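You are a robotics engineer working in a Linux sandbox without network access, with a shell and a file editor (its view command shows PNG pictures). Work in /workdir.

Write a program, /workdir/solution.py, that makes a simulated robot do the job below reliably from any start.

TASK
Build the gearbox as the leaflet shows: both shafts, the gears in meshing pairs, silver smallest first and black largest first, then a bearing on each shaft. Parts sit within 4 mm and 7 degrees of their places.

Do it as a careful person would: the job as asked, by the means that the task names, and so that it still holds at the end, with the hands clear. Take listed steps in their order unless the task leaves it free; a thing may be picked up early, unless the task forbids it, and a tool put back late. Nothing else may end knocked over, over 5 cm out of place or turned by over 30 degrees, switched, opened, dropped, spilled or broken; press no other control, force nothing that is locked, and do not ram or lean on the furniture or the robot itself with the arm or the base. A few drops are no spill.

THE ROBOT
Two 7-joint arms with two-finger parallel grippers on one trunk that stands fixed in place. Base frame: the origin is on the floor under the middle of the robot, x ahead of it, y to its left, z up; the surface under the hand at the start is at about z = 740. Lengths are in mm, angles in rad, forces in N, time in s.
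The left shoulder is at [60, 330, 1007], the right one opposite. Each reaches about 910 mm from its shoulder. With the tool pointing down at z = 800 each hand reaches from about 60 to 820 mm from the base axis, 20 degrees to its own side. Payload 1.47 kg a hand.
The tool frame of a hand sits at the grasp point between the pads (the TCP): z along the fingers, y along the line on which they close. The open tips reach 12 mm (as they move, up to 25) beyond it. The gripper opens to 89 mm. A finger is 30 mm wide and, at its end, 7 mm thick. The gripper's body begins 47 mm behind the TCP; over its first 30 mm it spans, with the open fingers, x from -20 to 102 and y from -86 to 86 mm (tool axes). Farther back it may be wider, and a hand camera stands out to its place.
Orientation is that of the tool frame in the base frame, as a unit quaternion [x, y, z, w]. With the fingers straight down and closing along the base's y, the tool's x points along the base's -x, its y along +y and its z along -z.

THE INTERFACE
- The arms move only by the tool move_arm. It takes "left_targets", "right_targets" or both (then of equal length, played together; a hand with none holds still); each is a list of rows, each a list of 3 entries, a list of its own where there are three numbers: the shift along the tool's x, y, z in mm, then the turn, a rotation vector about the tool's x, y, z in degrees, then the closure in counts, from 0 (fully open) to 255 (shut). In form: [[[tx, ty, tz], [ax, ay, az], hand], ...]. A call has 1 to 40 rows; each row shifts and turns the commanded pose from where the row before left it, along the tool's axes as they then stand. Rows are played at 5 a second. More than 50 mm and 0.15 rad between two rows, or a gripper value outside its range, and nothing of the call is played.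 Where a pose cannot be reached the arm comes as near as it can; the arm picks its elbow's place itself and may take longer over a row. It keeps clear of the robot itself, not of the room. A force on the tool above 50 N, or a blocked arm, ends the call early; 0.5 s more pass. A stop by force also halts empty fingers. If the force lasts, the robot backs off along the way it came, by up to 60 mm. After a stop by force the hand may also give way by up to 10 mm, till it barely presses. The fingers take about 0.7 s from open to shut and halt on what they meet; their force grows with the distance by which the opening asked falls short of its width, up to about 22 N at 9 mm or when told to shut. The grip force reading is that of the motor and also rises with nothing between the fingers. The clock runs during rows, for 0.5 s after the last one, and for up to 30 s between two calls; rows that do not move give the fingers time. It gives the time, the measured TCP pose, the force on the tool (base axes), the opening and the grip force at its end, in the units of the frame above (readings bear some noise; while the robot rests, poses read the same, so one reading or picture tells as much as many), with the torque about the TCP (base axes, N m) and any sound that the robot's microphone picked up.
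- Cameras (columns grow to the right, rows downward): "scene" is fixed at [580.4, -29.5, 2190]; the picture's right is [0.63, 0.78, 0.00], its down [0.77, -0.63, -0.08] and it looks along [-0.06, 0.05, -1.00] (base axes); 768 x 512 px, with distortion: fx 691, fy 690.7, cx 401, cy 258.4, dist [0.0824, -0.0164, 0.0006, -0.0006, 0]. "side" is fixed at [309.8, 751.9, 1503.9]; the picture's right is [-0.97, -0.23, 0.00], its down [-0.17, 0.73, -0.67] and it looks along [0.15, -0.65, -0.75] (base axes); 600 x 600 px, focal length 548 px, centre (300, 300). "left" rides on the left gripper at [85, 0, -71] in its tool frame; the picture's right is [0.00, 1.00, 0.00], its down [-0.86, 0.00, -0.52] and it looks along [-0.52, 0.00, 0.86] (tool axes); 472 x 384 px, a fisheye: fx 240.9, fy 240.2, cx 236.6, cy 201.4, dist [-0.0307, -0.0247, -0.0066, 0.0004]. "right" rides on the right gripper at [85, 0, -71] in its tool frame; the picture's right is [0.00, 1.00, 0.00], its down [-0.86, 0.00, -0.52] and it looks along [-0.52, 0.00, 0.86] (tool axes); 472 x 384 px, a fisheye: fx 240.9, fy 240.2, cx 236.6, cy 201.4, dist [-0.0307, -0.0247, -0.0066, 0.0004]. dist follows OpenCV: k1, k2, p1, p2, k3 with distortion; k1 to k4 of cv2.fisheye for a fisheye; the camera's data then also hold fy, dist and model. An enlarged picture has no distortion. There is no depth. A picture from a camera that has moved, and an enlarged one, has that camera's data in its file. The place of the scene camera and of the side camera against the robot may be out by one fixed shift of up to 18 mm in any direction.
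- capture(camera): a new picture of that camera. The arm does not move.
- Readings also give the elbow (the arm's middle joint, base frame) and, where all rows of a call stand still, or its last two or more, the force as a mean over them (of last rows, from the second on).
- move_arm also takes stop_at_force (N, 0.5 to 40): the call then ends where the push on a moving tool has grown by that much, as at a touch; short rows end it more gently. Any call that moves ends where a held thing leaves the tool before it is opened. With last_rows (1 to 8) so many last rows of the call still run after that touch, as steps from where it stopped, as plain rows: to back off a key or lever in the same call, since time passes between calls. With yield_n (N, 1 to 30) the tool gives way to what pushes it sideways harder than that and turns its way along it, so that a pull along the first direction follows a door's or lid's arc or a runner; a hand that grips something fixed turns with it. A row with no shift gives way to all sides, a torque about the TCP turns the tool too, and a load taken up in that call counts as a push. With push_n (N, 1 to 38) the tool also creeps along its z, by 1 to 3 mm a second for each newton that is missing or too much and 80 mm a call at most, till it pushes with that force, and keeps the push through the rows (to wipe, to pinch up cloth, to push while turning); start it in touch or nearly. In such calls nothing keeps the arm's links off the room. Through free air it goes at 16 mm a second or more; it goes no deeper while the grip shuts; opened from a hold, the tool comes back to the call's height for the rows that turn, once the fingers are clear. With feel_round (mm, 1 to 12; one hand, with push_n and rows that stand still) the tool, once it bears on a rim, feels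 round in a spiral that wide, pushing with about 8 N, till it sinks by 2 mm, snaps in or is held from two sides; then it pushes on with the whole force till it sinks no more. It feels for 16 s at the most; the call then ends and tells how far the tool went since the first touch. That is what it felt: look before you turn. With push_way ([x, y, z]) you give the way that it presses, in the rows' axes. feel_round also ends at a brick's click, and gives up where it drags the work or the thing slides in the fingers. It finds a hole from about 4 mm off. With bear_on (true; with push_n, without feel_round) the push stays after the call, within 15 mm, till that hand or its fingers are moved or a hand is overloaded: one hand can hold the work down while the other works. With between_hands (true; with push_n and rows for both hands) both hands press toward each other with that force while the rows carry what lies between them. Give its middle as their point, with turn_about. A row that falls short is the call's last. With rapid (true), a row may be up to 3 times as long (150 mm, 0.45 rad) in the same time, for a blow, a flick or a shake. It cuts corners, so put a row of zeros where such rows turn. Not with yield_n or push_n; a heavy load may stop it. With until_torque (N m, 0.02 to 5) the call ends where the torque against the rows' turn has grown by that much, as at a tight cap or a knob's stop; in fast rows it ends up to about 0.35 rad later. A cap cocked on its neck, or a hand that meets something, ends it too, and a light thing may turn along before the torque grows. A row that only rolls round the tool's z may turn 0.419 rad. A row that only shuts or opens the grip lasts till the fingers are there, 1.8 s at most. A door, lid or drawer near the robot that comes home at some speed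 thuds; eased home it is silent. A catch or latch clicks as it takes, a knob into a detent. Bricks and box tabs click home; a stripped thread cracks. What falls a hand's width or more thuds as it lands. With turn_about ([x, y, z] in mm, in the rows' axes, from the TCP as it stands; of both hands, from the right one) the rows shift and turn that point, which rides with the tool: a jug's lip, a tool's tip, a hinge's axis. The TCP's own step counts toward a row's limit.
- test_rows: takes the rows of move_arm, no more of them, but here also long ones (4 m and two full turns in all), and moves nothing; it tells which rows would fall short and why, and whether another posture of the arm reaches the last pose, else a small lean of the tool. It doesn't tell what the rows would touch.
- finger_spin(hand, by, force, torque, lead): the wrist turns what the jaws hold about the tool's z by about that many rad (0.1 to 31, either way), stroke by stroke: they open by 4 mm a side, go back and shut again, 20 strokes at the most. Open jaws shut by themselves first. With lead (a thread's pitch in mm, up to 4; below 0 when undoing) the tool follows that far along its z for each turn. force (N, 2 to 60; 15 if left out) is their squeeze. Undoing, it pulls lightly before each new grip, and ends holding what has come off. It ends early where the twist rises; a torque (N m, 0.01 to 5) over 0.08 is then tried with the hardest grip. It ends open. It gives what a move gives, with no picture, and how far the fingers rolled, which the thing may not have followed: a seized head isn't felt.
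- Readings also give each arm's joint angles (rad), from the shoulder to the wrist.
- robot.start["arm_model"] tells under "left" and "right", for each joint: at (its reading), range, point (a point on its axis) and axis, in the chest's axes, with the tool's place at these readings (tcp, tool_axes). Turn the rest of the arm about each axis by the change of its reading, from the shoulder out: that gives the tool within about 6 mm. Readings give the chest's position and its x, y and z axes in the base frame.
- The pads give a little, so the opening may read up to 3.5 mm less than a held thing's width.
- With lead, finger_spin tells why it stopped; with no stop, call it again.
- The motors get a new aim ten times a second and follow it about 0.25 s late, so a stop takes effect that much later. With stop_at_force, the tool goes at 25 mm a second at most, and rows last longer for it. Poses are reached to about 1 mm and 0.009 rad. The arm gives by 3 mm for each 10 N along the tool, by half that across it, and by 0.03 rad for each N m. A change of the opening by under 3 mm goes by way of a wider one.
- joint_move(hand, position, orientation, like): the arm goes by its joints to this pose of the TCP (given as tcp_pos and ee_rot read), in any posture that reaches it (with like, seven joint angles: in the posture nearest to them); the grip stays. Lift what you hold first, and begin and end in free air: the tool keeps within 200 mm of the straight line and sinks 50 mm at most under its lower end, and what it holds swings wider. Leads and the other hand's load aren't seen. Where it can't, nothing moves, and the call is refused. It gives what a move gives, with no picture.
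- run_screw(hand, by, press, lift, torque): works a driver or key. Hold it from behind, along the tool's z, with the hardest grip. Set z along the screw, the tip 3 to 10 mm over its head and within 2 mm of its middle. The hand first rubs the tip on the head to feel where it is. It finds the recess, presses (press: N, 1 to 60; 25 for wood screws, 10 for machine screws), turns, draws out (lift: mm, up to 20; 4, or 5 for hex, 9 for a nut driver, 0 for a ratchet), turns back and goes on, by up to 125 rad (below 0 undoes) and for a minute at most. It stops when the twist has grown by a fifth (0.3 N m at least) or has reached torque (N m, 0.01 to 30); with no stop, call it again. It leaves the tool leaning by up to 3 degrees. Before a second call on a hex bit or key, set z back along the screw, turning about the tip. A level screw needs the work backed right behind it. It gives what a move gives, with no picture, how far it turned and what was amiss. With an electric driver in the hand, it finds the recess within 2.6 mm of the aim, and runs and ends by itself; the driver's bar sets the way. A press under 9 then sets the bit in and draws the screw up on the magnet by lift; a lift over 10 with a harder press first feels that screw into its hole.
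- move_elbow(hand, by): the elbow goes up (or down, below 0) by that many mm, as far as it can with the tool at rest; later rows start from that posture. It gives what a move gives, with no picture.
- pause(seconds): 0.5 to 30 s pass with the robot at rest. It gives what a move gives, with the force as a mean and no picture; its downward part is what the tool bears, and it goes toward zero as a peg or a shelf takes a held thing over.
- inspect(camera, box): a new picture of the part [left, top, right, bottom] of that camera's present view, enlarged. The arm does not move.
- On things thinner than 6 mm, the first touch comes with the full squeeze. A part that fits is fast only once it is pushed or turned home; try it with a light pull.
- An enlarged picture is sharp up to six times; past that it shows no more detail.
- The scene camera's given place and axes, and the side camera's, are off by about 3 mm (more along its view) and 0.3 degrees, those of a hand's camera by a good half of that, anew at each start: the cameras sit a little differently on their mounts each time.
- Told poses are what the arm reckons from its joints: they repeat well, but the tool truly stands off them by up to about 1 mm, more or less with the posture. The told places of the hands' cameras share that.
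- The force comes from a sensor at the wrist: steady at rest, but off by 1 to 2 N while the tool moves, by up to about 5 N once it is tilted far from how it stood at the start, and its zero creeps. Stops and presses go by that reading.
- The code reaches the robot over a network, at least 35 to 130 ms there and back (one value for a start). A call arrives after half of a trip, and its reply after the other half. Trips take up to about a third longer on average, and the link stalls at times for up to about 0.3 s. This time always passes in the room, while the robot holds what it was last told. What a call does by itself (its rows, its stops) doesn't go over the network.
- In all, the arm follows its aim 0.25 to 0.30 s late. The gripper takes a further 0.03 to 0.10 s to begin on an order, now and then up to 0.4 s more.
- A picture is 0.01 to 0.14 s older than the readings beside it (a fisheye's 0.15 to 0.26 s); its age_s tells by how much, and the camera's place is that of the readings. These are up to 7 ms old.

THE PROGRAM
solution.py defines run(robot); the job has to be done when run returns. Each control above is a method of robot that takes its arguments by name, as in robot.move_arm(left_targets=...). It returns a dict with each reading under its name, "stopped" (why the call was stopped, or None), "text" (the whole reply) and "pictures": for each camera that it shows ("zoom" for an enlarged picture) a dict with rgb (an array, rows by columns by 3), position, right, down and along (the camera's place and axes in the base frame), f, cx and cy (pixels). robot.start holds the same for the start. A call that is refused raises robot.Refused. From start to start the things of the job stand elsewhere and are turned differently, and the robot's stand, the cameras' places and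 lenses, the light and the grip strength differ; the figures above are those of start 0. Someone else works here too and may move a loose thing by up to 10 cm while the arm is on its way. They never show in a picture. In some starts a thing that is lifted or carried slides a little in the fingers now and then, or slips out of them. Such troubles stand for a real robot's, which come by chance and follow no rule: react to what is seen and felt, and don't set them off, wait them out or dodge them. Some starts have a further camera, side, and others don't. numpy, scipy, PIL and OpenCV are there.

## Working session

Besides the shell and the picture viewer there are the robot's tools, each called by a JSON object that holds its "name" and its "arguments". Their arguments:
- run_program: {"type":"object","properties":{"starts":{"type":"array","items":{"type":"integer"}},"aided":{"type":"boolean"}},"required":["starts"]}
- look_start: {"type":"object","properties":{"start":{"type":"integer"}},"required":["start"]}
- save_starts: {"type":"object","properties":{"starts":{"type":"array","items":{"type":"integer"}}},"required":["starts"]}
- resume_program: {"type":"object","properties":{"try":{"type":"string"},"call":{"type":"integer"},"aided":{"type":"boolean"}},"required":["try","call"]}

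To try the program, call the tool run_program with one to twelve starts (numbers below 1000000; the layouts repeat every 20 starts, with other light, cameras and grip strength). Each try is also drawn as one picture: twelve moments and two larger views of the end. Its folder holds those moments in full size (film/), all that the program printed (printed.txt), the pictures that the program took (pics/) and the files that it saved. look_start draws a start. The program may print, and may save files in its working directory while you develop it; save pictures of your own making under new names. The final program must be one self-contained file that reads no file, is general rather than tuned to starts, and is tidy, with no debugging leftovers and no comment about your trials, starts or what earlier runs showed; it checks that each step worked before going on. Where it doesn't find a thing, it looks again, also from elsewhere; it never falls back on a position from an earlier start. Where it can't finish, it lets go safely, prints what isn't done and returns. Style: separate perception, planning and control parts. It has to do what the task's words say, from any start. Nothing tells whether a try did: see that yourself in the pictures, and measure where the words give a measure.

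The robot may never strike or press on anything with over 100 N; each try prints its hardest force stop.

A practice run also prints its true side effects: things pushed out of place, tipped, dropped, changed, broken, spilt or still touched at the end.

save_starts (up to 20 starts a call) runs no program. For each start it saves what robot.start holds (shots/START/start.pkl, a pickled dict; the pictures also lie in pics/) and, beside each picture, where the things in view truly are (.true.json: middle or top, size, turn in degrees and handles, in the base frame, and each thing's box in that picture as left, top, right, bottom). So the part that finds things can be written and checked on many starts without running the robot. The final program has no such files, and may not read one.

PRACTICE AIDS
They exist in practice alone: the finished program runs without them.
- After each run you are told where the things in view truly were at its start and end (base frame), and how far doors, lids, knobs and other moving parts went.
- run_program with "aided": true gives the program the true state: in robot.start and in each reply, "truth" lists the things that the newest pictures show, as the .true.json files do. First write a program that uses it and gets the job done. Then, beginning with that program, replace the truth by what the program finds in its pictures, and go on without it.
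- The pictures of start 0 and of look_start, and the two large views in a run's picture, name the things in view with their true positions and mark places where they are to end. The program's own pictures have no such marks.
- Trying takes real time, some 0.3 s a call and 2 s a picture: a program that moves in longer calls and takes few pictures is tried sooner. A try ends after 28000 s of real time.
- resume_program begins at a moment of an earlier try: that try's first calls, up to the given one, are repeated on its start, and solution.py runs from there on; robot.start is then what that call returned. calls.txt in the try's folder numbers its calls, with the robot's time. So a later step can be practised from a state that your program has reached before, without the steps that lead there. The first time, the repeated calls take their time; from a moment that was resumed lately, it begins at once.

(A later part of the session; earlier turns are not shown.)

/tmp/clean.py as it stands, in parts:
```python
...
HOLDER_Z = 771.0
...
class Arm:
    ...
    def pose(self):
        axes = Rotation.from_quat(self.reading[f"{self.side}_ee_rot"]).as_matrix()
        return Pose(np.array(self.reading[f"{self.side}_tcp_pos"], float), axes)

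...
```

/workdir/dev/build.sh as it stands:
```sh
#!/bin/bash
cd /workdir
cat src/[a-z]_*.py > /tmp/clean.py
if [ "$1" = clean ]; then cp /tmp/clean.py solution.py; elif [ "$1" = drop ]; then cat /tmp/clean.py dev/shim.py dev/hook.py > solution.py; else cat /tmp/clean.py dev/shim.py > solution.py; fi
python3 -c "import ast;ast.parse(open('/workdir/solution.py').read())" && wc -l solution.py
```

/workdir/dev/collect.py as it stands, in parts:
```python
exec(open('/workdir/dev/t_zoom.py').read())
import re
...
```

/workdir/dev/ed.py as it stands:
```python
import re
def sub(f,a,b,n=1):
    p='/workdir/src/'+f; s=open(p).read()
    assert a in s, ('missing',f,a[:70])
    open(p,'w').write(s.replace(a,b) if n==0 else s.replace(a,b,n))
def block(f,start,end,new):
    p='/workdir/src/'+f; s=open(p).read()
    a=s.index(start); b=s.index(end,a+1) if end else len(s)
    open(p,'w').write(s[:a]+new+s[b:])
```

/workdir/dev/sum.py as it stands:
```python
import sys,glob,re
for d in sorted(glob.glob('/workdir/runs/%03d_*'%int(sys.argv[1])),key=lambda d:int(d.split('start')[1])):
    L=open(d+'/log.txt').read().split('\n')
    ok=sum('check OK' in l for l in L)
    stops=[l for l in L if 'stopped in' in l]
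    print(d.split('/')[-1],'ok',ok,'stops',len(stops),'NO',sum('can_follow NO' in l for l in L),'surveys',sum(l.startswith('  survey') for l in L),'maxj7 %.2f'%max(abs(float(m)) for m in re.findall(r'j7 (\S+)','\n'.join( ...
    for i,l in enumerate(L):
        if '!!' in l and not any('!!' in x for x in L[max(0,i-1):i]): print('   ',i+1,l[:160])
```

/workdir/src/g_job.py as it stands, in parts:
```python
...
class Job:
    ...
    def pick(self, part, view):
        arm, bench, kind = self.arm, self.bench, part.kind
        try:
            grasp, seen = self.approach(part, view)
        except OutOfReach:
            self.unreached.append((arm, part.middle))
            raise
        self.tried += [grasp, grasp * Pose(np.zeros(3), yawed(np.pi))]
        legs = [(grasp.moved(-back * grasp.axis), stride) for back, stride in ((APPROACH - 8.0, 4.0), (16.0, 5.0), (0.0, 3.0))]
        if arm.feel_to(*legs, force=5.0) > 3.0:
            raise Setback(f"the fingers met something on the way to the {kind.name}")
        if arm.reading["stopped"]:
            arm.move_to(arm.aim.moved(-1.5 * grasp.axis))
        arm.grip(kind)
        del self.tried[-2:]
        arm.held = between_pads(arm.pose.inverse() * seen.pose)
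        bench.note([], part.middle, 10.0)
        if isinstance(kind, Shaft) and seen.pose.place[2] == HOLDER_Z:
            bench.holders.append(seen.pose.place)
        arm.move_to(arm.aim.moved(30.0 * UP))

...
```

```bash
cd /workdir; cat > dev/ctx.sh <<'E'
#!/bin/bash
# ctx.sh run pattern before after
grep -n -B${3:-8} -A${4:-8} -- "$2" /workdir/runs/$1/log.txt | cut -c1-${W:-200}
E
chmod +x dev/ctx.sh; dev/ctx.sh 013_start22 '!! pick' 12 14; python3 dev/sum.py 13; grep -c MISS runs/013*/log.txt; tail -3 runs/013_start22/log.txt | cut -c1-200
```

```text
113-  play l t172 n19 <[ 200.  630. 1030.] tilt 0.0 yaw -75.0> err [-1.2  0.9 -1.2]/0.2 j7 -1.64 el 1160 F [-0.  0.  0.] op 88.4 
114-  play r t175 n10 <[ 370.85 -423.45  905.  ] tilt 0.0 yaw 75.0> err [-0.85  0.65 -0.3 ]/0.3 j7 -1.54 el 1294 F [-0. -0.  0.] op 88.1 
115-  look_at v025
116-  parts_on [<largest black gear [ 370.39 -427.11  747.  ] tilt 0.0 yaw 71.8 sc 0.44>]
117-  find <largest black gear [ 370.39 -427.11  747.  ] tilt 0.0 yaw 71.8 sc 0.44>
118-  choose 702 options, best 0.7, took 0.8
119-  play r t178 n5 <[ 370.39 -427.11  828.57] tilt 0.0 yaw 81.8> err [-0.29  0.01  0.13]/0.4 j7 -1.68 el 1303 F [-0. -0.  0.] op 73.1 
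120-  look_at v026
121-  choose 702 options, best -4.2, took -4.2
122-  approach [<[ 370.47 -427.07  763.57] tilt 0.0 yaw 81.9>, <largest black gear [ 370.47 -427.07  747.  ] tilt 0.0 yaw 85.3 sc 0.49>]
123-  play r t183 n18 <[ 370.47 -427.07  763.57] tilt 0.0 yaw 81.9> err [ 0.73 -0.53 -0.47]/0.3 j7 -1.74 el 1300 F [-0.  0.  0.] op 73.1 
124-  play r t184 n1 <[ 370.47 -427.07  763.57] tilt 0.0 yaw 81.9> err [ 0.03 -0.43  0.53]/0.3 j7 -1.74 el 1300 F [-1. -0.  4.] op 0.0 
125:  !! pick Setback('the fingers closed to 0 mm, not on the largest black gear')
126-  play r t185 n1 <[ 370.47 -427.07  763.57] tilt 0.0 yaw 81.9> err [-0.37 -0.13  1.63]/0.3 j7 -1.73 el 1300 F [-1.  0.  2.] op 7.5 
127-  play r t187 n7 <[ 370.47 -427.07  905.  ] tilt 0.0 yaw 81.9> err [ 0.43 -0.33 -0.3 ]/0.3 j7 -1.66 el 1294 F [-0.  0.  0.] op 8.2 
128-  play r t189 n4 <[ 370.39 -427.11  905.  ] tilt 0.0 yaw 75.0> err [ 0.41 -0.29 -0.5 ]/0.3 j7 -1.54 el 1295 F [-0.  0.  0.] op 88.7 
129-  look_at v027
130-  parts_on [<largest black gear [ 368.44 -497.09  747.  ] tilt 0.0 yaw 84.3 sc 0.36>]
131-  fallen_parts largest black gear at [ 370.39 -427.11  747.  ] [<largest black gear [ 368.44 -497.    747.1 ] tilt 0.1 yaw 71.0 sc 0.36>, <largest black gear [ 368.49 -496.77  747.4 ] tilt 0.4 yaw
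132-  examine nothing at <largest black gear [ 370.39 -427.11  747.  ] tilt 0.0 yaw 71.8 sc 0.44>
133-  play r t202 n16 <[ 368.44 -497.08  905.  ] tilt 0.0 yaw -15.0> err [-0.24  0.38  0.2 ]/0.2 j7 -0.22 el 1301 F [-0.  0.  0.] op 88.7 
134-  look_at v028
135-  parts_on [<largest black gear [ 367.87 -497.17  747.  ] tilt 0.0 yaw -8.9 sc 0.68>]
136-  find <largest black gear [ 367.87 -497.18  747.  ] tilt 0.0 yaw -8.9 sc 0.68>
137-  choose 702 options, best 1.3, took 1.3
138-  play r t205 n5 <[ 367.87 -497.18  828.57] tilt 0.0 yaw -12.2> err [-0.57 -0.02  0.13]/0.3 j7 -0.27 el 1305 F [-0. -0.  0.] op 73.4 
139-  look_at v029
--
193-  check OK small silver gear on the main seat <[387.16  21.99 800.39] tilt 0.5 yaw -69.4> off [-0.02  0.19  0.39] cpu 56
194-  play l t279 n19 <[ 200.  630. 1030.] tilt 0.0 yaw -75.0> err [ 0.1  0.  -0.3]/0.3 j7 -1.60 el 1149 F [-0.  0.  0.] op 88.7 
195-  play r t283 n14 <[ 474.85 -286.18  905.  ] tilt 0.0 yaw 75.0> err [-0.15  1.78 -0.3 ]/0.2 j7 -1.20 el 1304 F [-0.  0.  0.] op 88.7 
196-  look_at v040
197-  parts_on [<large black gear [ 475.03 -286.91  756.  ] tilt 0.0 yaw 72.2 sc 0.62>]
198-  find <large black gear [ 475.03 -286.91  756.  ] tilt 0.0 yaw 72.2 sc 0.62>
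199-  choose 312 options, best 0.5, took 0.7
200-  play r t287 n5 <[ 475.03 -286.91  838.65] tilt 0.0 yaw 79.7> err [-0.93 -0.49  0.85]/0.2 j7 -1.30 el 1297 F [-0.  0.  0.] op 68.0 
201-  look_at v041
202-  choose 312 options, best -4.3, took -4.3
203-  approach [<[ 474.81 -286.63  773.65] tilt 0.0 yaw 79.7>, <large black gear [ 474.81 -286.63  756.  ] tilt 0.0 yaw 87.2 sc 0.59>]
204-  play r t292 n18 <[ 474.81 -286.63  773.65] tilt 0.0 yaw 79.7> err [ 0.39 -0.07  8.55]/0.1 j7 -1.31 el 1285 F [-2. -0.  1.] op 67.7 stopped in row 17 (right hand): changed by as much as was asked
205:  !! pick Setback('the fingers met something on the way to the large black gear')
206-  play r t293 n1 <[ 475.2 -286.7  782.2] tilt 0.0 yaw 79.7> err [0.1 0.  0.1]/0.1 j7 -1.31 el 1285 F [-0.  0.  0.] op 75.5 
207-  play r t295 n6 <[ 475.2 -286.7  905. ] tilt 0.0 yaw 79.7> err [ 0.4 -0.2 -0.4]/0.1 j7 -1.28 el 1304 F [-0.  0.  0.] op 75.5 
208-  play r t296 n4 <[ 475.03 -286.91  905.  ] tilt 0.0 yaw 75.0> err [-0.33  0.31  0.3 ]/0.2 j7 -1.20 el 1304 F [-0.  0.  0.] op 88.7 
209-  look_at v042
210-  parts_on [<large black gear [ 475.13 -286.86  756.  ] tilt 0.0 yaw 72.3 sc 0.62>]
211-  find <large black gear [ 475.13 -286.86  756.  ] tilt 0.0 yaw 72.3 sc 0.62>
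212-  choose 312 options, best 1.2, took 1.4
213-  play r t303 n14 <[ 475.13 -286.86  838.65] tilt 0.0 yaw 4.8> err [-0.33 -0.14  0.15]/0.4 j7 0.01 el 1298 F [-0.  0.  0.] op 67.7 
214-  look_at v043
215-  choose 312 options, best -3.6, took -3.6
216-  approach [<[ 474.46 -286.97  773.65] tilt 0.0 yaw 4.3>, <large black gear [ 474.46 -286.97  756.  ] tilt 0.0 yaw 11.8 sc 0.70>]
217-  play r t308 n18 <[ 474.46 -286.97  773.65] tilt 0.0 yaw 4.3> err [ 0.44 -0.03 -0.75]/0.4 j7 0.02 el 1284 F [-0.  0.  0.] op 67.7 
218-  play r t310 n1 <[ 474.46 -286.97  773.65] tilt 0.0 yaw 4.3> err [ 0.34 -0.03 -0.65]/0.4 j7 0.01 el 1284 F [-0. -0.  0.] op 51.3 
219-  play r t311 n4 <[ 474.46 -286.97  803.65] tilt 0.0 yaw 4.3> err [ 0.24 -0.13 -0.45]/0.4 j7 0.02 el 1292 F [-0. -0. -1.] op 51.3 
013_start22 ok 12 stops 1 NO 0 surveys 1 maxj7 2.43 minel 1079
    125   !! pick Setback('the fingers closed to 0 mm, not on the largest black gear')
    205   !! pick Setback('the fingers met something on the way to the large black gear')
013_start27 ok 12 stops 0 NO 0 surveys 1 maxj7 2.44 minel 1071
runs/013_start22/log.txt:0
runs/013_start27/log.txt:0
  see_fitted <ball bearing [380.32  62.1  839.46] tilt 0.6 yaw 89.0 sc 0.84>
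  check OK ball bearing on the lay seat <[380.32  62.1  839.46] tilt 0.6 yaw 89.0> off [ 0.21 -0.35 -0.54] cpu 85
  play l t568 n17 <[ 200.  630. 1030.] tilt 0.0 yaw 90.0> err [2.1 0.2 0.8]/0.2 j7 0.20 el 1279 F [-0. -0.  0.] op 88.4 
```

```bash
cd /workdir; python3 - <<'E'
import sys; sys.path.insert(0,'/workdir/dev')
from ed import *
sub('g_job.py','seen.pose.place[2] == HOLDER_Z','abs(seen.pose.place[2] - HOLDER_Z) < 1.0')
E
dev/build.sh drop
```

```text
1816 solution.py
```

{"name": "run_program", "arguments": {"starts": [32,33,35,36,37,38], "aided": true}}

```text
start 32: the program ran to its end; ended at 1140 s after 561 calls; force stops 0; side effects: gb main1 on the floor; gb main1 was dropped, not set down; gb lay0 was dropped, not set down; picture: runs/014_start32/film.png
truly, at the start (base frame, mm): crankcase half middle [510.0, -60.0, 768.0], turned -90.0 degrees; main shaft middle [578.0, 237.0, 805.0], turned -90.0 degrees; smallest silver gear middle [371.0, 150.0, 756.0], turned -115.0 degrees; small silver gear middle [354.0, -42.0, 747.0], turned 89.0 degrees; large silver gear middle [473.0, 167.0, 756.0], turned -148.0 degrees; largest silver gear middle [497.0, 356.0, 747.0], turned -71.0 degrees; ball bearing middle [632.0, 26.0, 745.0], turned -73.0 degrees; lay shaft middle [578.0, -357.0, 800.0], turned -90.0 degrees; largest black gear middle [511.0, -349.0, 756.0], turned 61.0 degrees; large black gear middle [379.0, -169.0, 747.0], turned -48.0 degrees; small black gear middle [513.0, -461.0, 747.0], turned 120.0 degrees; smallest black gear middle [336.0, -323.0, 747.0], turned -176.0 degrees; ball bearing middle [661.0, -234.0, 745.0], turned -111.0 degrees; main shaft board middle [490.0, 195.0, 755.0], turned -90.0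 degrees; lay shaft board middle [490.0, -315.0, 755.0], turned -90.0 degrees; gearbox leaflet middle [791.0, 86.0, 873.0], turned -96.0 degrees
truly, at the end (base frame, mm): crankcase half middle [510.0, -60.0, 768.0], turned -90.0 degrees; main shaft middle [510.0, -82.0, 810.0], turned -24.0 degrees; smallest silver gear middle [510.0, -82.0, 786.0], turned -34.0 degrees; small silver gear middle [439.0, -64.0, 18.0], turned -72.0 degrees; large silver gear middle [473.0, 167.0, 756.0], turned -148.0 degrees; largest silver gear middle [497.0, 356.0, 747.0], turned -71.0 degrees; ball bearing middle [632.0, 26.0, 745.0], turned -73.0 degrees; lay shaft middle [510.0, -122.0, 805.0], turned -88.0 degrees; largest black gear middle [510.0, -122.0, 786.0], turned 54.0 degrees; large black gear middle [379.0, -169.0, 747.0], turned -48.0 degrees; small black gear middle [513.0, -461.0, 747.0], turned 120.0 degrees; smallest black gear middle [336.0, -323.0, 747.0], turned -176.0 degrees; ball bearing middle [661.0, -234.0, 745.0], turned -111.0 degrees; fallen leaf middle [355.0, 442.0, 742.0], turned -125.0 degrees; fallen leaf middle [420.0, 530.0, 742.0], turned 153.0 degrees
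truly, parts that move: choke knob slides from 0 (shut) to 13 (open) mm: 0 at the start, 0 to 0 on the way, 0 at the end; idle screw turns from 0 (shut) to 540 (open) degrees: 180 at the start, 180 to 180 on the way, 180 at the end
smallest silver gear on the main seat: the smallest silver gear slipped out of the fingers
largest black gear on the lay seat: the largest black gear slipped out of the fingers
largest black gear on the lay seat: the largest black gear slipped out of the fingers
small silver gear on the main seat: the fingers closed to 0 mm, not on the small silver gear
small silver gear on the main seat: the small silver gear slipped out of the fingers
small silver gear on the main seat: no fitting pose is in the right arm's reach
small silver gear on the main seat: no fitting pose is in the right arm's reach
small silver gear on the main seat: no fitting pose is in the left arm's reach
small silver gear on the main seat: no fitting pose is in the right arm's reach
small silver gear on the main seat: no fitting pose is in the right arm's reach
small silver gear on the main seat: no fitting pose is in the left arm's reach
small silver gear on the main seat: no fitting pose is in the right arm's reach
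small silver gear on the main seat: no fitting pose is in the right arm's reach
small silver gear on the main seat: no fitting pose is in the right arm's reach
small silver gear on the main seat: no fitting pose is in the right arm's reach
Stopped: the small silver gear could not be fitted
Not done: small silver gear on the main seat, large black gear on the lay seat, large silver gear on the main seat, small black gear on the lay seat, largest silver gear on the main seat, smallest black gear on the lay seat, ball bearing on the main seat, ball bearing on the lay seat

start 33: the program ran to its end; ended at 577 s after 394 calls; force stops 0; side effects: none; picture: runs/014_start33/film.png
truly, at the start (base frame, mm): crankcase half middle [559.0, -18.0, 768.0], turned 93.0 degrees; main shaft middle [628.0, 287.0, 805.0], turned -90.0 degrees; smallest silver gear middle [525.0, 170.0, 756.0], turned 18.0 degrees; small silver gear middle [383.0, 270.0, 747.0], turned 32.0 degrees; large silver gear middle [438.0, -25.0, 747.0], turned -10.0 degrees; largest silver gear middle [531.0, 287.0, 756.0], turned -109.0 degrees; ball bearing middle [670.0, 164.0, 752.0], turned 55.0 degrees; lay shaft middle [645.0, -319.0, 800.0], turned -91.0 degrees; largest black gear middle [433.0, -100.0, 747.0], turned -103.0 degrees; large black gear middle [564.0, -229.0, 756.0], turned -68.0 degrees; small black gear middle [542.0, -436.0, 747.0], turned -93.0 degrees; smallest black gear middle [422.0, -378.0, 747.0], turned 53.0 degrees; ball bearing middle [704.0, -144.0, 745.0], turned 101.0 degrees; main shaft board middle [540.0, 245.0, 755.0], turned -90.0 degrees; pebble middle [662.0, 397.0, 742.0], turned -40.0 degrees; sweet wrapper middle [683.0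, 409.0, 740.0], its own corners [[661.0, 406.0, 740.0], [699.0, 395.0, 740.0], [705.0, 412.0, 740.0], [667.0, 424.0, 740.0]], 100% lying open
truly, at the end (base frame, mm): crankcase half middle [559.0, -18.0, 768.0], turned 93.0 degrees; main shaft middle [558.0, 4.0, 810.0], turned 178.0 degrees; smallest silver gear middle [558.0, 4.0, 786.0], turned 21.0 degrees; small silver gear middle [558.0, 4.0, 800.0], turned -180.0 degrees; large silver gear middle [558.0, 4.0, 814.0], turned 111.0 degrees; largest silver gear middle [558.0, 4.0, 828.0], turned -111.0 degrees; ball bearing middle [556.0, 44.0, 840.0], turned 5.0 degrees; lay shaft middle [556.0, 44.0, 805.0], turned 78.0 degrees; largest black gear middle [556.0, 44.0, 786.0], turned -46.0 degrees; large black gear middle [556.0, 44.0, 800.0], turned -48.0 degrees; small black gear middle [556.0, 44.0, 814.0], turned 161.0 degrees; smallest black gear middle [556.0, 44.0, 828.0], turned 92.0 degrees; ball bearing middle [558.0, 4.0, 840.0], turned -90.0 degrees; fallen leaf middle [405.0, 492.0, 742.0], turned -125.0 degrees; fallen leaf middle [470.0, 580.0, 742.0], turned 153.0 degrees
truly, parts that move: choke knob slides from 0 (shut) to 13 (open) mm: 0 at the start, 0 to 0 on the way, 0 at the end
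lay shaft on the lay seat: the lay shaft slipped out of the fingers
lay shaft on the lay seat: the lay shaft slipped out of the fingers
small silver gear on the main seat: the small silver gear slipped out of the fingers
small black gear on the lay seat: the small black gear slipped out of the fingers
ball bearing on the main seat: the ball bearing slipped out of the fingers
The gearbox is built.

start 35: the program ran to its end; ended at 570 s after 227 calls; force stops 0; side effects: none; picture: runs/014_start35/film.png
truly, at the start (base frame, mm): crankcase half middle [422.0, -58.0, 768.0], turned 122.0 degrees; main shaft middle [478.0, 237.0, 805.0], turned -90.0 degrees; smallest silver gear middle [365.0, 348.0, 747.0], turned 120.0 degrees; small silver gear middle [421.0, 266.0, 756.0], turned -86.0 degrees; large silver gear middle [233.0, 97.0, 747.0], turned -42.0 degrees; largest silver gear middle [311.0, 227.0, 756.0], turned 70.0 degrees; ball bearing middle [550.0, 183.0, 745.0], turned 87.0 degrees; lay shaft middle [478.0, -357.0, 800.0], turned -90.0 degrees; largest black gear middle [312.0, -482.0, 747.0], turned -58.0 degrees; large black gear middle [250.0, -84.0, 747.0], turned -177.0 degrees; small black gear middle [324.0, -243.0, 756.0], turned -81.0 degrees; smallest black gear middle [430.0, -431.0, 747.0], turned -137.0 degrees; ball bearing middle [491.0, -243.0, 754.0], turned -24.0 degrees; main shaft board middle [390.0, 195.0, 755.0], turned -90.0 degrees; gearbox leaflet middle [681.0, 89.0, 873.0], turned -90.0 degrees; sweet wrapper middle [533.0, 359.0, 740.0], its own corners [[511.0, 356.0, 740.0], [549.0, 345.0, 740.0], [555.0, 362.0, 740.0], [517.0, 374.0, 740.0]], 100% lying open
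truly, at the end (base frame, mm): crankcase half middle [422.0, -58.0, 768.0], turned 122.0 degrees; main shaft middle [537.0, 63.0, 749.0], turned -147.0 degrees; smallest silver gear middle [365.0, 348.0, 747.0], turned 120.0 degrees; small silver gear middle [421.0, 266.0, 756.0], turned -86.0 degrees; large silver gear middle [233.0, 97.0, 747.0], turned -42.0 degrees; largest silver gear middle [311.0, 227.0, 756.0], turned 70.0 degrees; ball bearing middle [550.0, 183.0, 745.0], turned 87.0 degrees; lay shaft middle [478.0, -357.0, 800.0], turned -90.0 degrees; largest black gear middle [312.0, -482.0, 747.0], turned -58.0 degrees; large black gear middle [250.0, -84.0, 747.0], turned -177.0 degrees; small black gear middle [324.0, -243.0, 756.0], turned -81.0 degrees; smallest black gear middle [430.0, -431.0, 747.0], turned -137.0 degrees; ball bearing middle [491.0, -243.0, 754.0], turned -24.0 degrees; fallen leaf middle [320.0, 530.0, 742.0], turned 153.0 degrees; fallen leaf middle [255.0, 442.0, 742.0], turned -125.0 degrees
truly, parts that move: choke knob slides from 0 (shut) to 13 (open) mm: 0 at the start, 0 to 0 on the way, 0 at the end
main shaft on the main seat: the main shaft slipped out of the fingers
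main shaft on the main seat: no fitting pose is in the left arm's reach
main shaft on the main seat: no fitting pose is in the left arm's reach
main shaft on the main seat: the main shaft does not lie as it was seen
main shaft on the main seat: the main shaft does not lie as it was seen
main shaft on the main seat: the main shaft does not lie as it was seen
main shaft on the main seat: the main shaft does not lie as it was seen
main shaft on the main seat: the main shaft does not lie as it was seen
main shaft on the main seat: the main shaft does not lie as it was seen
main shaft on the main seat: no fitting pose is in the right arm's reach
main shaft on the main seat: the main shaft does not lie as it was seen
main shaft on the main seat: the main shaft does not lie as it was seen
Stopped: the main shaft could not be fitted
Not done: main shaft on the main seat, lay shaft on the lay seat, smallest silver gear on the main seat, largest black gear on the lay seat, small silver gear on the main seat, large black gear on the lay seat, large silver gear on the main seat, small black gear on the lay seat, largest silver gear on the main seat, smallest black gear on the lay seat, ball bearing on the main seat, ball bearing on the lay seat

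start 36: the program ran to its end; ended at 480 s after 209 calls; force stops 0; side effects: none; picture: runs/014_start36/film.png
truly, at the start (base frame, mm): crankcase half middle [468.0, 102.0, 768.0], turned -87.0 degrees; main shaft middle [528.0, 387.0, 805.0], turned -90.0 degrees; smallest silver gear middle [502.0, 287.0, 756.0], turned -176.0 degrees; small silver gear middle [350.0, 117.0, 747.0], turned 108.0 degrees; large silver gear middle [311.0, 260.0, 754.0], turned -143.0 degrees; largest silver gear middle [380.0, 487.0, 747.0], turned 140.0 degrees; ball bearing middle [587.0, 24.0, 745.0], turned 155.0 degrees; lay shaft middle [528.0, -207.0, 800.0], turned -90.0 degrees; largest black gear middle [498.0, -305.0, 747.0], turned -74.0 degrees; large black gear middle [324.0, 21.0, 747.0], turned -21.0 degrees; small black gear middle [309.0, -325.0, 747.0], turned -47.0 degrees; smallest black gear middle [478.0, -117.0, 756.0], turned -8.0 degrees; ball bearing middle [556.0, -160.0, 754.0], turned -84.0 degrees; lay shaft board middle [440.0, -165.0, 755.0], turned -90.0 degrees; main shaft board middle [440.0, 345.0, 755.0], turned -90.0 degrees; oily cotton waste middle [717.0, -184.0, 756.0]
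truly, at the end (base frame, mm): crankcase half middle [468.0, 102.0, 768.0], turned -87.0 degrees; main shaft middle [469.0, 80.0, 810.0], turned -22.0 degrees; smallest silver gear middle [502.0, 287.0, 756.0], turned -176.0 degrees; small silver gear middle [350.0, 117.0, 747.0], turned 108.0 degrees; large silver gear middle [311.0, 260.0, 754.0], turned -143.0 degrees; largest silver gear middle [380.0, 487.0, 747.0], turned 140.0 degrees; ball bearing middle [587.0, 24.0, 745.0], turned 155.0 degrees; lay shaft middle [473.0, 30.0, 825.0], turned -166.0 degrees; largest black gear middle [498.0, -305.0, 747.0], turned -74.0 degrees; large black gear middle [324.0, 21.0, 747.0], turned -21.0 degrees; small black gear middle [309.0, -325.0, 747.0], turned -47.0 degrees; smallest black gear middle [478.0, -117.0, 756.0], turned -8.0 degrees; ball bearing middle [556.0, -161.0, 754.0], turned -84.0 degrees; fallen leaf middle [305.0, 592.0, 742.0], turned -125.0 degrees; fallen leaf middle [370.0, 680.0, 742.0], turned 153.0 degrees
lay shaft on the lay seat: the lay shaft slipped out of the fingers
lay shaft on the lay seat: the lay shaft does not lie as it was seen
lay shaft on the lay seat: the lay shaft does not lie as it was seen
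lay shaft on the lay seat: the lay shaft does not lie as it was seen
lay shaft on the lay seat: the lay shaft does not lie as it was seen
lay shaft on the lay seat: the lay shaft does not lie as it was seen
lay shaft on the lay seat: the lay shaft does not lie as it was seen
lay shaft on the lay seat: the lay shaft does not lie as it was seen
lay shaft on the lay seat: the lay shaft does not lie as it was seen
lay shaft on the lay seat: the lay shaft does not lie as it was seen
lay shaft on the lay seat: the lay shaft does not lie as it was seen
lay shaft on the lay seat: the lay shaft does not lie as it was seen
Stopped: the lay shaft could not be fitted
Not done: lay shaft on the lay seat, smallest silver gear on the main seat, largest black gear on the lay seat, small silver gear on the main seat, large black gear on the lay seat, large silver gear on the main seat, small black gear on the lay seat, largest silver gear on the main seat, smallest black gear on the lay seat, ball bearing on the main seat, ball bearing on the lay seat

start 37: the program ran to its end; ended at 768 s after 460 calls; force stops 0; side effects: none; picture: runs/014_start37/film.png
truly, at the start (base frame, mm): crankcase half middle [464.0, 33.0, 768.0], turned -90.0 degrees; main shaft middle [528.0, 337.0, 805.0], turned -90.0 degrees; smallest silver gear middle [424.0, 433.0, 747.0], turned 152.0 degrees; small silver gear middle [431.0, 304.0, 756.0], turned -109.0 degrees; large silver gear middle [475.0, 211.0, 756.0], turned 94.0 degrees; largest silver gear middle [316.0, 335.0, 756.0], turned -105.0 degrees; ball bearing middle [573.0, 49.0, 745.0], turned 2.0 degrees; lay shaft middle [528.0, -257.0, 800.0], turned -90.0 degrees; largest black gear middle [328.0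, 99.0, 747.0], turned -48.0 degrees; large black gear middle [443.0, -234.0, 756.0], turned -107.0 degrees; small black gear middle [400.0, -352.0, 747.0], turned 149.0 degrees; smallest black gear middle [519.0, -338.0, 747.0], turned -156.0 degrees; ball bearing middle [598.0, -168.0, 745.0], turned -105.0 degrees; lay shaft board middle [440.0, -215.0, 755.0], turned -90.0 degrees; main shaft board middle [440.0, 295.0, 755.0], turned -90.0 degrees; gearbox leaflet middle [760.0, 163.0, 873.0], turned -93.0 degrees
truly, at the end (base frame, mm): crankcase half middle [464.0, 33.0, 768.0], turned -90.0 degrees; main shaft middle [464.0, 11.0, 810.0], turned -22.0 degrees; smallest silver gear middle [464.0, 11.0, 786.0], turned 172.0 degrees; small silver gear middle [464.0, 10.0, 800.0], turned -122.0 degrees; large silver gear middle [464.0, 11.0, 814.0], turned 128.0 degrees; largest silver gear middle [428.0, 14.0, 794.0], turned -88.0 degrees; ball bearing middle [573.0, 49.0, 745.0], turned 2.0 degrees; lay shaft middle [464.0, -29.0, 805.0], turned 177.0 degrees; largest black gear middle [464.0, -30.0, 786.0], turned 77.0 degrees; large black gear middle [464.0, -29.0, 800.0], turned 149.0 degrees; small black gear middle [464.0, -30.0, 814.0], turned -166.0 degrees; smallest black gear middle [519.0, -338.0, 747.0], turned -156.0 degrees; ball bearing middle [598.0, -168.0, 745.0], turned -105.0 degrees; fallen leaf middle [305.0, 542.0, 742.0], turned -125.0 degrees; fallen leaf middle [370.0, 630.0, 742.0], turned 153.0 degrees
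smallest silver gear on the main seat: the smallest silver gear slipped out of the fingers
largest black gear on the lay seat: the largest black gear slipped out of the fingers
largest black gear on the lay seat: the largest black gear slipped out of the fingers
largest black gear on the lay seat: the largest black gear slipped out of the fingers
largest black gear on the lay seat: the largest black gear slipped out of the fingers
large black gear on the lay seat: the large black gear slipped out of the fingers
largest silver gear on the main seat: the largest silver gear slipped out of the fingers
largest silver gear on the main seat: the largest silver gear slipped out of the fingers
largest silver gear on the main seat: no fitting pose is in the left arm's reach
largest silver gear on the main seat: no fitting pose is in the right arm's reach
largest silver gear on the main seat: no fitting pose is in the right arm's reach
largest silver gear on the main seat: no fitting pose is in the left arm's reach
largest silver gear on the main seat: no fitting pose is in the left arm's reach
largest silver gear on the main seat: no fitting pose is in the right arm's reach
largest silver gear on the main seat: no fitting pose is in the left arm's reach
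largest silver gear on the main seat: no fitting pose is in the right arm's reach
largest silver gear on the main seat: no fitting pose is in the right arm's reach
largest silver gear on the main seat: no fitting pose is in the left arm's reach
Stopped: the largest silver gear could not be fitted
Not done: largest silver gear on the main seat, smallest black gear on the lay seat, ball bearing on the main seat, ball bearing on the lay seat

start 38: the program ran to its end; ended at 405 s after 162 calls; force stops 0; side effects: none; picture: runs/014_start38/film.png
truly, at the start (base frame, mm): crankcase half middle [453.0, -95.0, 768.0], turned -92.0 degrees; main shaft middle [528.0, 187.0, 805.0], turned -90.0 degrees; smallest silver gear middle [468.0, 112.0, 756.0], turned 145.0 degrees; small silver gear middle [303.0, -13.0, 747.0], turned -5.0 degrees; large silver gear middle [332.0, -171.0, 747.0], turned -171.0 degrees; largest silver gear middle [419.0, 227.0, 756.0], turned 80.0 degrees; ball bearing middle [573.0, 58.0, 751.0], turned 11.0 degrees; lay shaft middle [528.0, -407.0, 800.0], turned -90.0 degrees; largest black gear middle [321.0, -246.0, 747.0], turned -108.0 degrees; large black gear middle [320.0, -91.0, 747.0], turned 46.0 degrees; small black gear middle [514.0, -332.0, 756.0], turned 156.0 degrees; smallest black gear middle [321.0, -407.0, 756.0], turned -25.0 degrees; ball bearing middle [583.0, -107.0, 745.0], turned 63.0 degrees; main shaft board middle [440.0, 145.0, 755.0], turned -90.0 degrees; lay shaft board middle [440.0, -365.0, 755.0], turned -90.0 degrees; pebble middle [562.0, 297.0, 742.0], turned -40.0 degrees
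truly, at the end (base frame, mm): crankcase half middle [453.0, -95.0, 768.0], turned -92.0 degrees; main shaft middle [423.0, -171.0, 797.0], turned -168.0 degrees; smallest silver gear middle [468.0, 112.0, 756.0], turned 145.0 degrees; small silver gear middle [303.0, -13.0, 747.0], turned -5.0 degrees; large silver gear middle [332.0, -171.0, 747.0], turned -171.0 degrees; largest silver gear middle [419.0, 227.0, 756.0], turned 80.0 degrees; ball bearing middle [573.0, 58.0, 751.0], turned 11.0 degrees; lay shaft middle [528.0, -407.0, 800.0], turned -90.0 degrees; largest black gear middle [321.0, -246.0, 747.0], turned -108.0 degrees; large black gear middle [320.0, -91.0, 747.0], turned 46.0 degrees; small black gear middle [514.0, -332.0, 756.0], turned 156.0 degrees; smallest black gear middle [321.0, -407.0, 756.0], turned -25.0 degrees; ball bearing middle [583.0, -107.0, 745.0], turned 63.0 degrees; fallen leaf middle [370.0, 480.0, 742.0], turned 153.0 degrees; fallen leaf middle [305.0, 392.0, 742.0], turned -125.0 degrees
main shaft on the main seat: the main shaft slipped out of the fingers
main shaft on the main seat: the main shaft does not lie as it was seen
main shaft on the main seat: the main shaft does not lie as it was seen
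main shaft on the main seat: the main shaft does not lie as it was seen
main shaft on the main seat: the main shaft does not lie as it was seen
main shaft on the main seat: the main shaft does not lie as it was seen
main shaft on the main seat: the main shaft does not lie as it was seen
main shaft on the main seat: the main shaft does not lie as it was seen
main shaft on the main seat: the main shaft does not lie as it was seen
main shaft on the main seat: the main shaft does not lie as it was seen
main shaft on the main seat: the main shaft does not lie as it was seen
main shaft on the main seat: no fitting pose is in the right arm's reach
Stopped: the main shaft could not be fitted
Not done: main shaft on the main seat, lay shaft on the lay seat, smallest silver gear on the main seat, largest black gear on the lay seat, small silver gear on the main seat, large black gear on the lay seat, large silver gear on the main seat, small black gear on the lay seat, largest silver gear on the main seat, smallest black gear on the lay seat, ball bearing on the main seat, ball bearing on the lay seat
```

```bash
cd /workdir; for s in 35 36 38; do echo "=== $s"; grep -n -A28 "DROP" runs/014_start$s/log.txt | grep -v "play\|look_wide" | head -24 | cut -c1-290; done
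```

```text
=== 35
27:  DROP main shaft travel row 6 of 15 <[429.57  38.32 955.8 ] tilt 0.1 yaw -33.5>
31-  find_case_again <[409.99 -40.59 776.  ] tilt 0.0 yaw 122.4>
32-  look_at v007
33-  see_fitted <main shaft [409.23 -39.78 777.92] tilt 0.2 yaw -44.7 sc 0.05>
34-  check FAILED
36-  look_at v008
37-  parts_on []
38-  fallen_parts main shaft at [419.89  -1.2  817.  ] [<main shaft [391.92   0.04 751.67] tilt 33.5 yaw 33.8 sc 0.31>, <main shaft [392.17   1.69 743.41] tilt 33.1 yaw 128.2 sc 0.31>, <main shaft [419.29 -35.96 735.77] tilt 33.7 yaw 40.2 sc 0.28>]
39-  examine nothing at <main shaft [419.89  -1.2  783.  ] tilt 0.0 yaw 0.0 sc 1.00>
40-  examine TRUTH [([537.0, 63.0, 749.0], 93, -147.0)]
42-  look_at v009
43-  look_at v010
44-  look_at v011
45-  look_at v012
46-  parts_on []
48-  parts_on [<ball bearing [548.48 181.75 745.  ] tilt 0.0 yaw -126.5 sc 0.98>, <ball bearing [ 490.83 -243.42  754.  ] tilt 0.0 yaw -166.9 sc 0.97>, <large silver gear [233.41  95.11 747.  ] tilt 0.0 yaw -155.7 sc 0.79>, <largest silver gear [312.81 228.15 747.  ] tilt 0.0 yaw -142.4 sc
49-  find_changes [([508.0, 91.0], 0.69), ([551.0, 26.0], 0.59), ([480.0, 243.0], 0.31)]
50-  survey case <[409.99 -40.59 776.  ] tilt 0.0 yaw 122.4> leaflet <[584.19  84.47 740.  ] tilt 0.0 yaw 1.0> shift [11.7  -4.97 -0.61]
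52-  look_at v013
53-  parts_on [<ball bearing [549.3  182.62 745.  ] tilt 0.0 yaw -94.2 sc 0.96>]
54-  fallen_parts main shaft at [508.  91. 759.] [<main shaft [602.83 129.38 732.78] tilt 84.5 yaw -107.9 sc 0.15>, <main shaft [585.   109.17 730.86] tilt 85.6 yaw -104.0 sc 0.13>, <main shaft [532.62  71.47 741.64] tilt 88.2 yaw -46.6 sc 0.11>]
55-  examine nothing at <None [508.  91. 759.] tilt 0.0 yaw 0.0 sc 1.69>
=== 36
66:  DROP lay shaft travel row 13 of 18 <[471.05  39.17 905.  ] tilt 0.0 yaw -87.5>
70-  find_case_again <[469.16  79.53 776.  ] tilt 0.0 yaw -87.4>
71-  look_at v016
72-  see_fitted <lay shaft [472.21  38.63 784.88] tilt 0.3 yaw -90.8 sc 0.11>
73-  check FAILED
75-  look_at v017
76-  parts_on [<None [395.95 101.27 789.  ] tilt 0.0 yaw 0.0 sc 0.21>]
77-  fallen_parts lay shaft at [471.05  39.17 812.  ] [<lay shaft [419.33  24.42 787.24] tilt 58.7 yaw -175.8 sc 0.19>, <lay shaft [393.13  21.86 753.89] tilt 36.5 yaw 159.8 sc 0.18>, <lay shaft [406.86  23.44 768.8 ] tilt 58.9 yaw 179.0 sc 0.17>]
78-  examine nothing at <lay shaft [471.05  39.17 783.  ] tilt 0.0 yaw 0.0 sc 1.00>
79-  examine TRUTH [([473.0, 30.0, 825.0], 0, -166.0)]
81-  look_at v018
82-  look_at v019
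83-  look_at v020
84-  look_at v021
85-  parts_on [<ball bearing [587.33  24.05 745.  ] tilt 0.0 yaw 139.2 sc 0.99>, <small silver gear [349.41 116.73 747.  ] tilt 0.0 yaw 18.2 sc 0.75>, <large black gear [324.76  20.12 747.  ] tilt 0.0 yaw 38.7 sc 0.69>, <None [478.05 -98.83 759.  ] tilt 0.0 yaw 0.0 sc 0.23>]
87-  parts_on [<ball bearing [582.48  22.94 754.  ] tilt 0.0 yaw -160.1 sc 0.98>, <ball bearing [ 559.89 -161.14  745.  ] tilt 0.0 yaw -172.1 sc 0.97>, <smallest silver gear [502.55 285.83 756.  ] tilt 0.0 yaw -148.4 sc 0.83>, <small silver gear [350.22 117.31 747.  ] tilt 0.0 yaw 176.7 sc
88-  find_changes [([483.0, 35.0], 0.53), ([476.0, 81.0], 0.48), ([529.0, -205.0], 0.35), ([536.0, 393.0], 0.33), ([160.0, -365.0], 0.09)]
89-  survey case <[469.16  79.53 776.  ] tilt 0.0 yaw -87.4> leaflet <[646. 251. 740.] tilt 0.0 yaw -0.5> shift [-9.89 13.43  0.46]
91-  look_at v022
92-  parts_on []
93-  fallen_parts lay shaft at [483.  35. 759.] [<lay shaft [441.31  50.65 774.09] tilt 33.4 yaw -136.5 sc 0.21>, <lay shaft [443.37  53.07 780.3 ] tilt 33.8 yaw -137.1 sc 0.20>, <lay shaft [445.54 -19.33 755.  ] tilt 89.2 yaw 63.4 sc 0.19>]
94-  examine nothing at <None [483.  35. 759.] tilt 0.0 yaw 0.0 sc 1.53>
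=== 38
27:  DROP main shaft travel row 10 of 15 <[ 451.81 -116.82  905.6 ] tilt 0.0 yaw 87.6>
31-  find_case_again <[ 451.84 -117.37  776.  ] tilt 0.0 yaw -92.5>
32-  look_at v007
33-  see_fitted <main shaft [ 450.72 -116.37  782.86] tilt 0.1 yaw 90.0 sc 0.07>
34-  check FAILED
42-  calibrate_camera <[ 0.26 -0.86  6.08] tilt 0.1 yaw 0.1><[ 451.93 -117.04  776.  ] tilt 0.0 yaw -92.4>
44-  look_at v011
45-  parts_on []
46-  fallen_parts main shaft at [ 451.81 -116.82  817.  ] [<main shaft [458.34 -40.71 790.75] tilt 37.1 yaw -13.0 sc 0.38>, <main shaft [458.54 -38.2  787.53] tilt 37.5 yaw 1.6 sc 0.37>, <main shaft [ 454.02 -128.87  810.39] tilt 34.9 yaw 29.3 sc 0.33>]
47-  examine nothing at <main shaft [ 451.81 -116.82  783.  ] tilt 0.0 yaw 0.0 sc 1.00>
48-  examine TRUTH [([423.0, -171.0, 797.0], 73, -168.0)]
50-  look_at v012
51-  parts_on [<None [377.96 -85.52 796.75] tilt 0.0 yaw 0.0 sc 0.18>]
52-  fallen_parts main shaft at [455.66 -61.02 817.88] [<main shaft [ 448.48 -115.08  774.  ] tilt 25.0 yaw 129.4 sc 0.53>, <main shaft [ 437.   -126.65  736.22] tilt 24.4 yaw -69.3 sc 0.45>, <main shaft [ 440.15 -120.94  756.38] tilt 26.1 yaw 173.4 sc 0.40>]
53-  examine nothing at <main shaft [458.34 -40.71 790.75] tilt 37.1 yaw -13.0 sc 0.38>
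54-  examine TRUTH [([423.0, -171.0, 797.0], 73, -168.0)]
```

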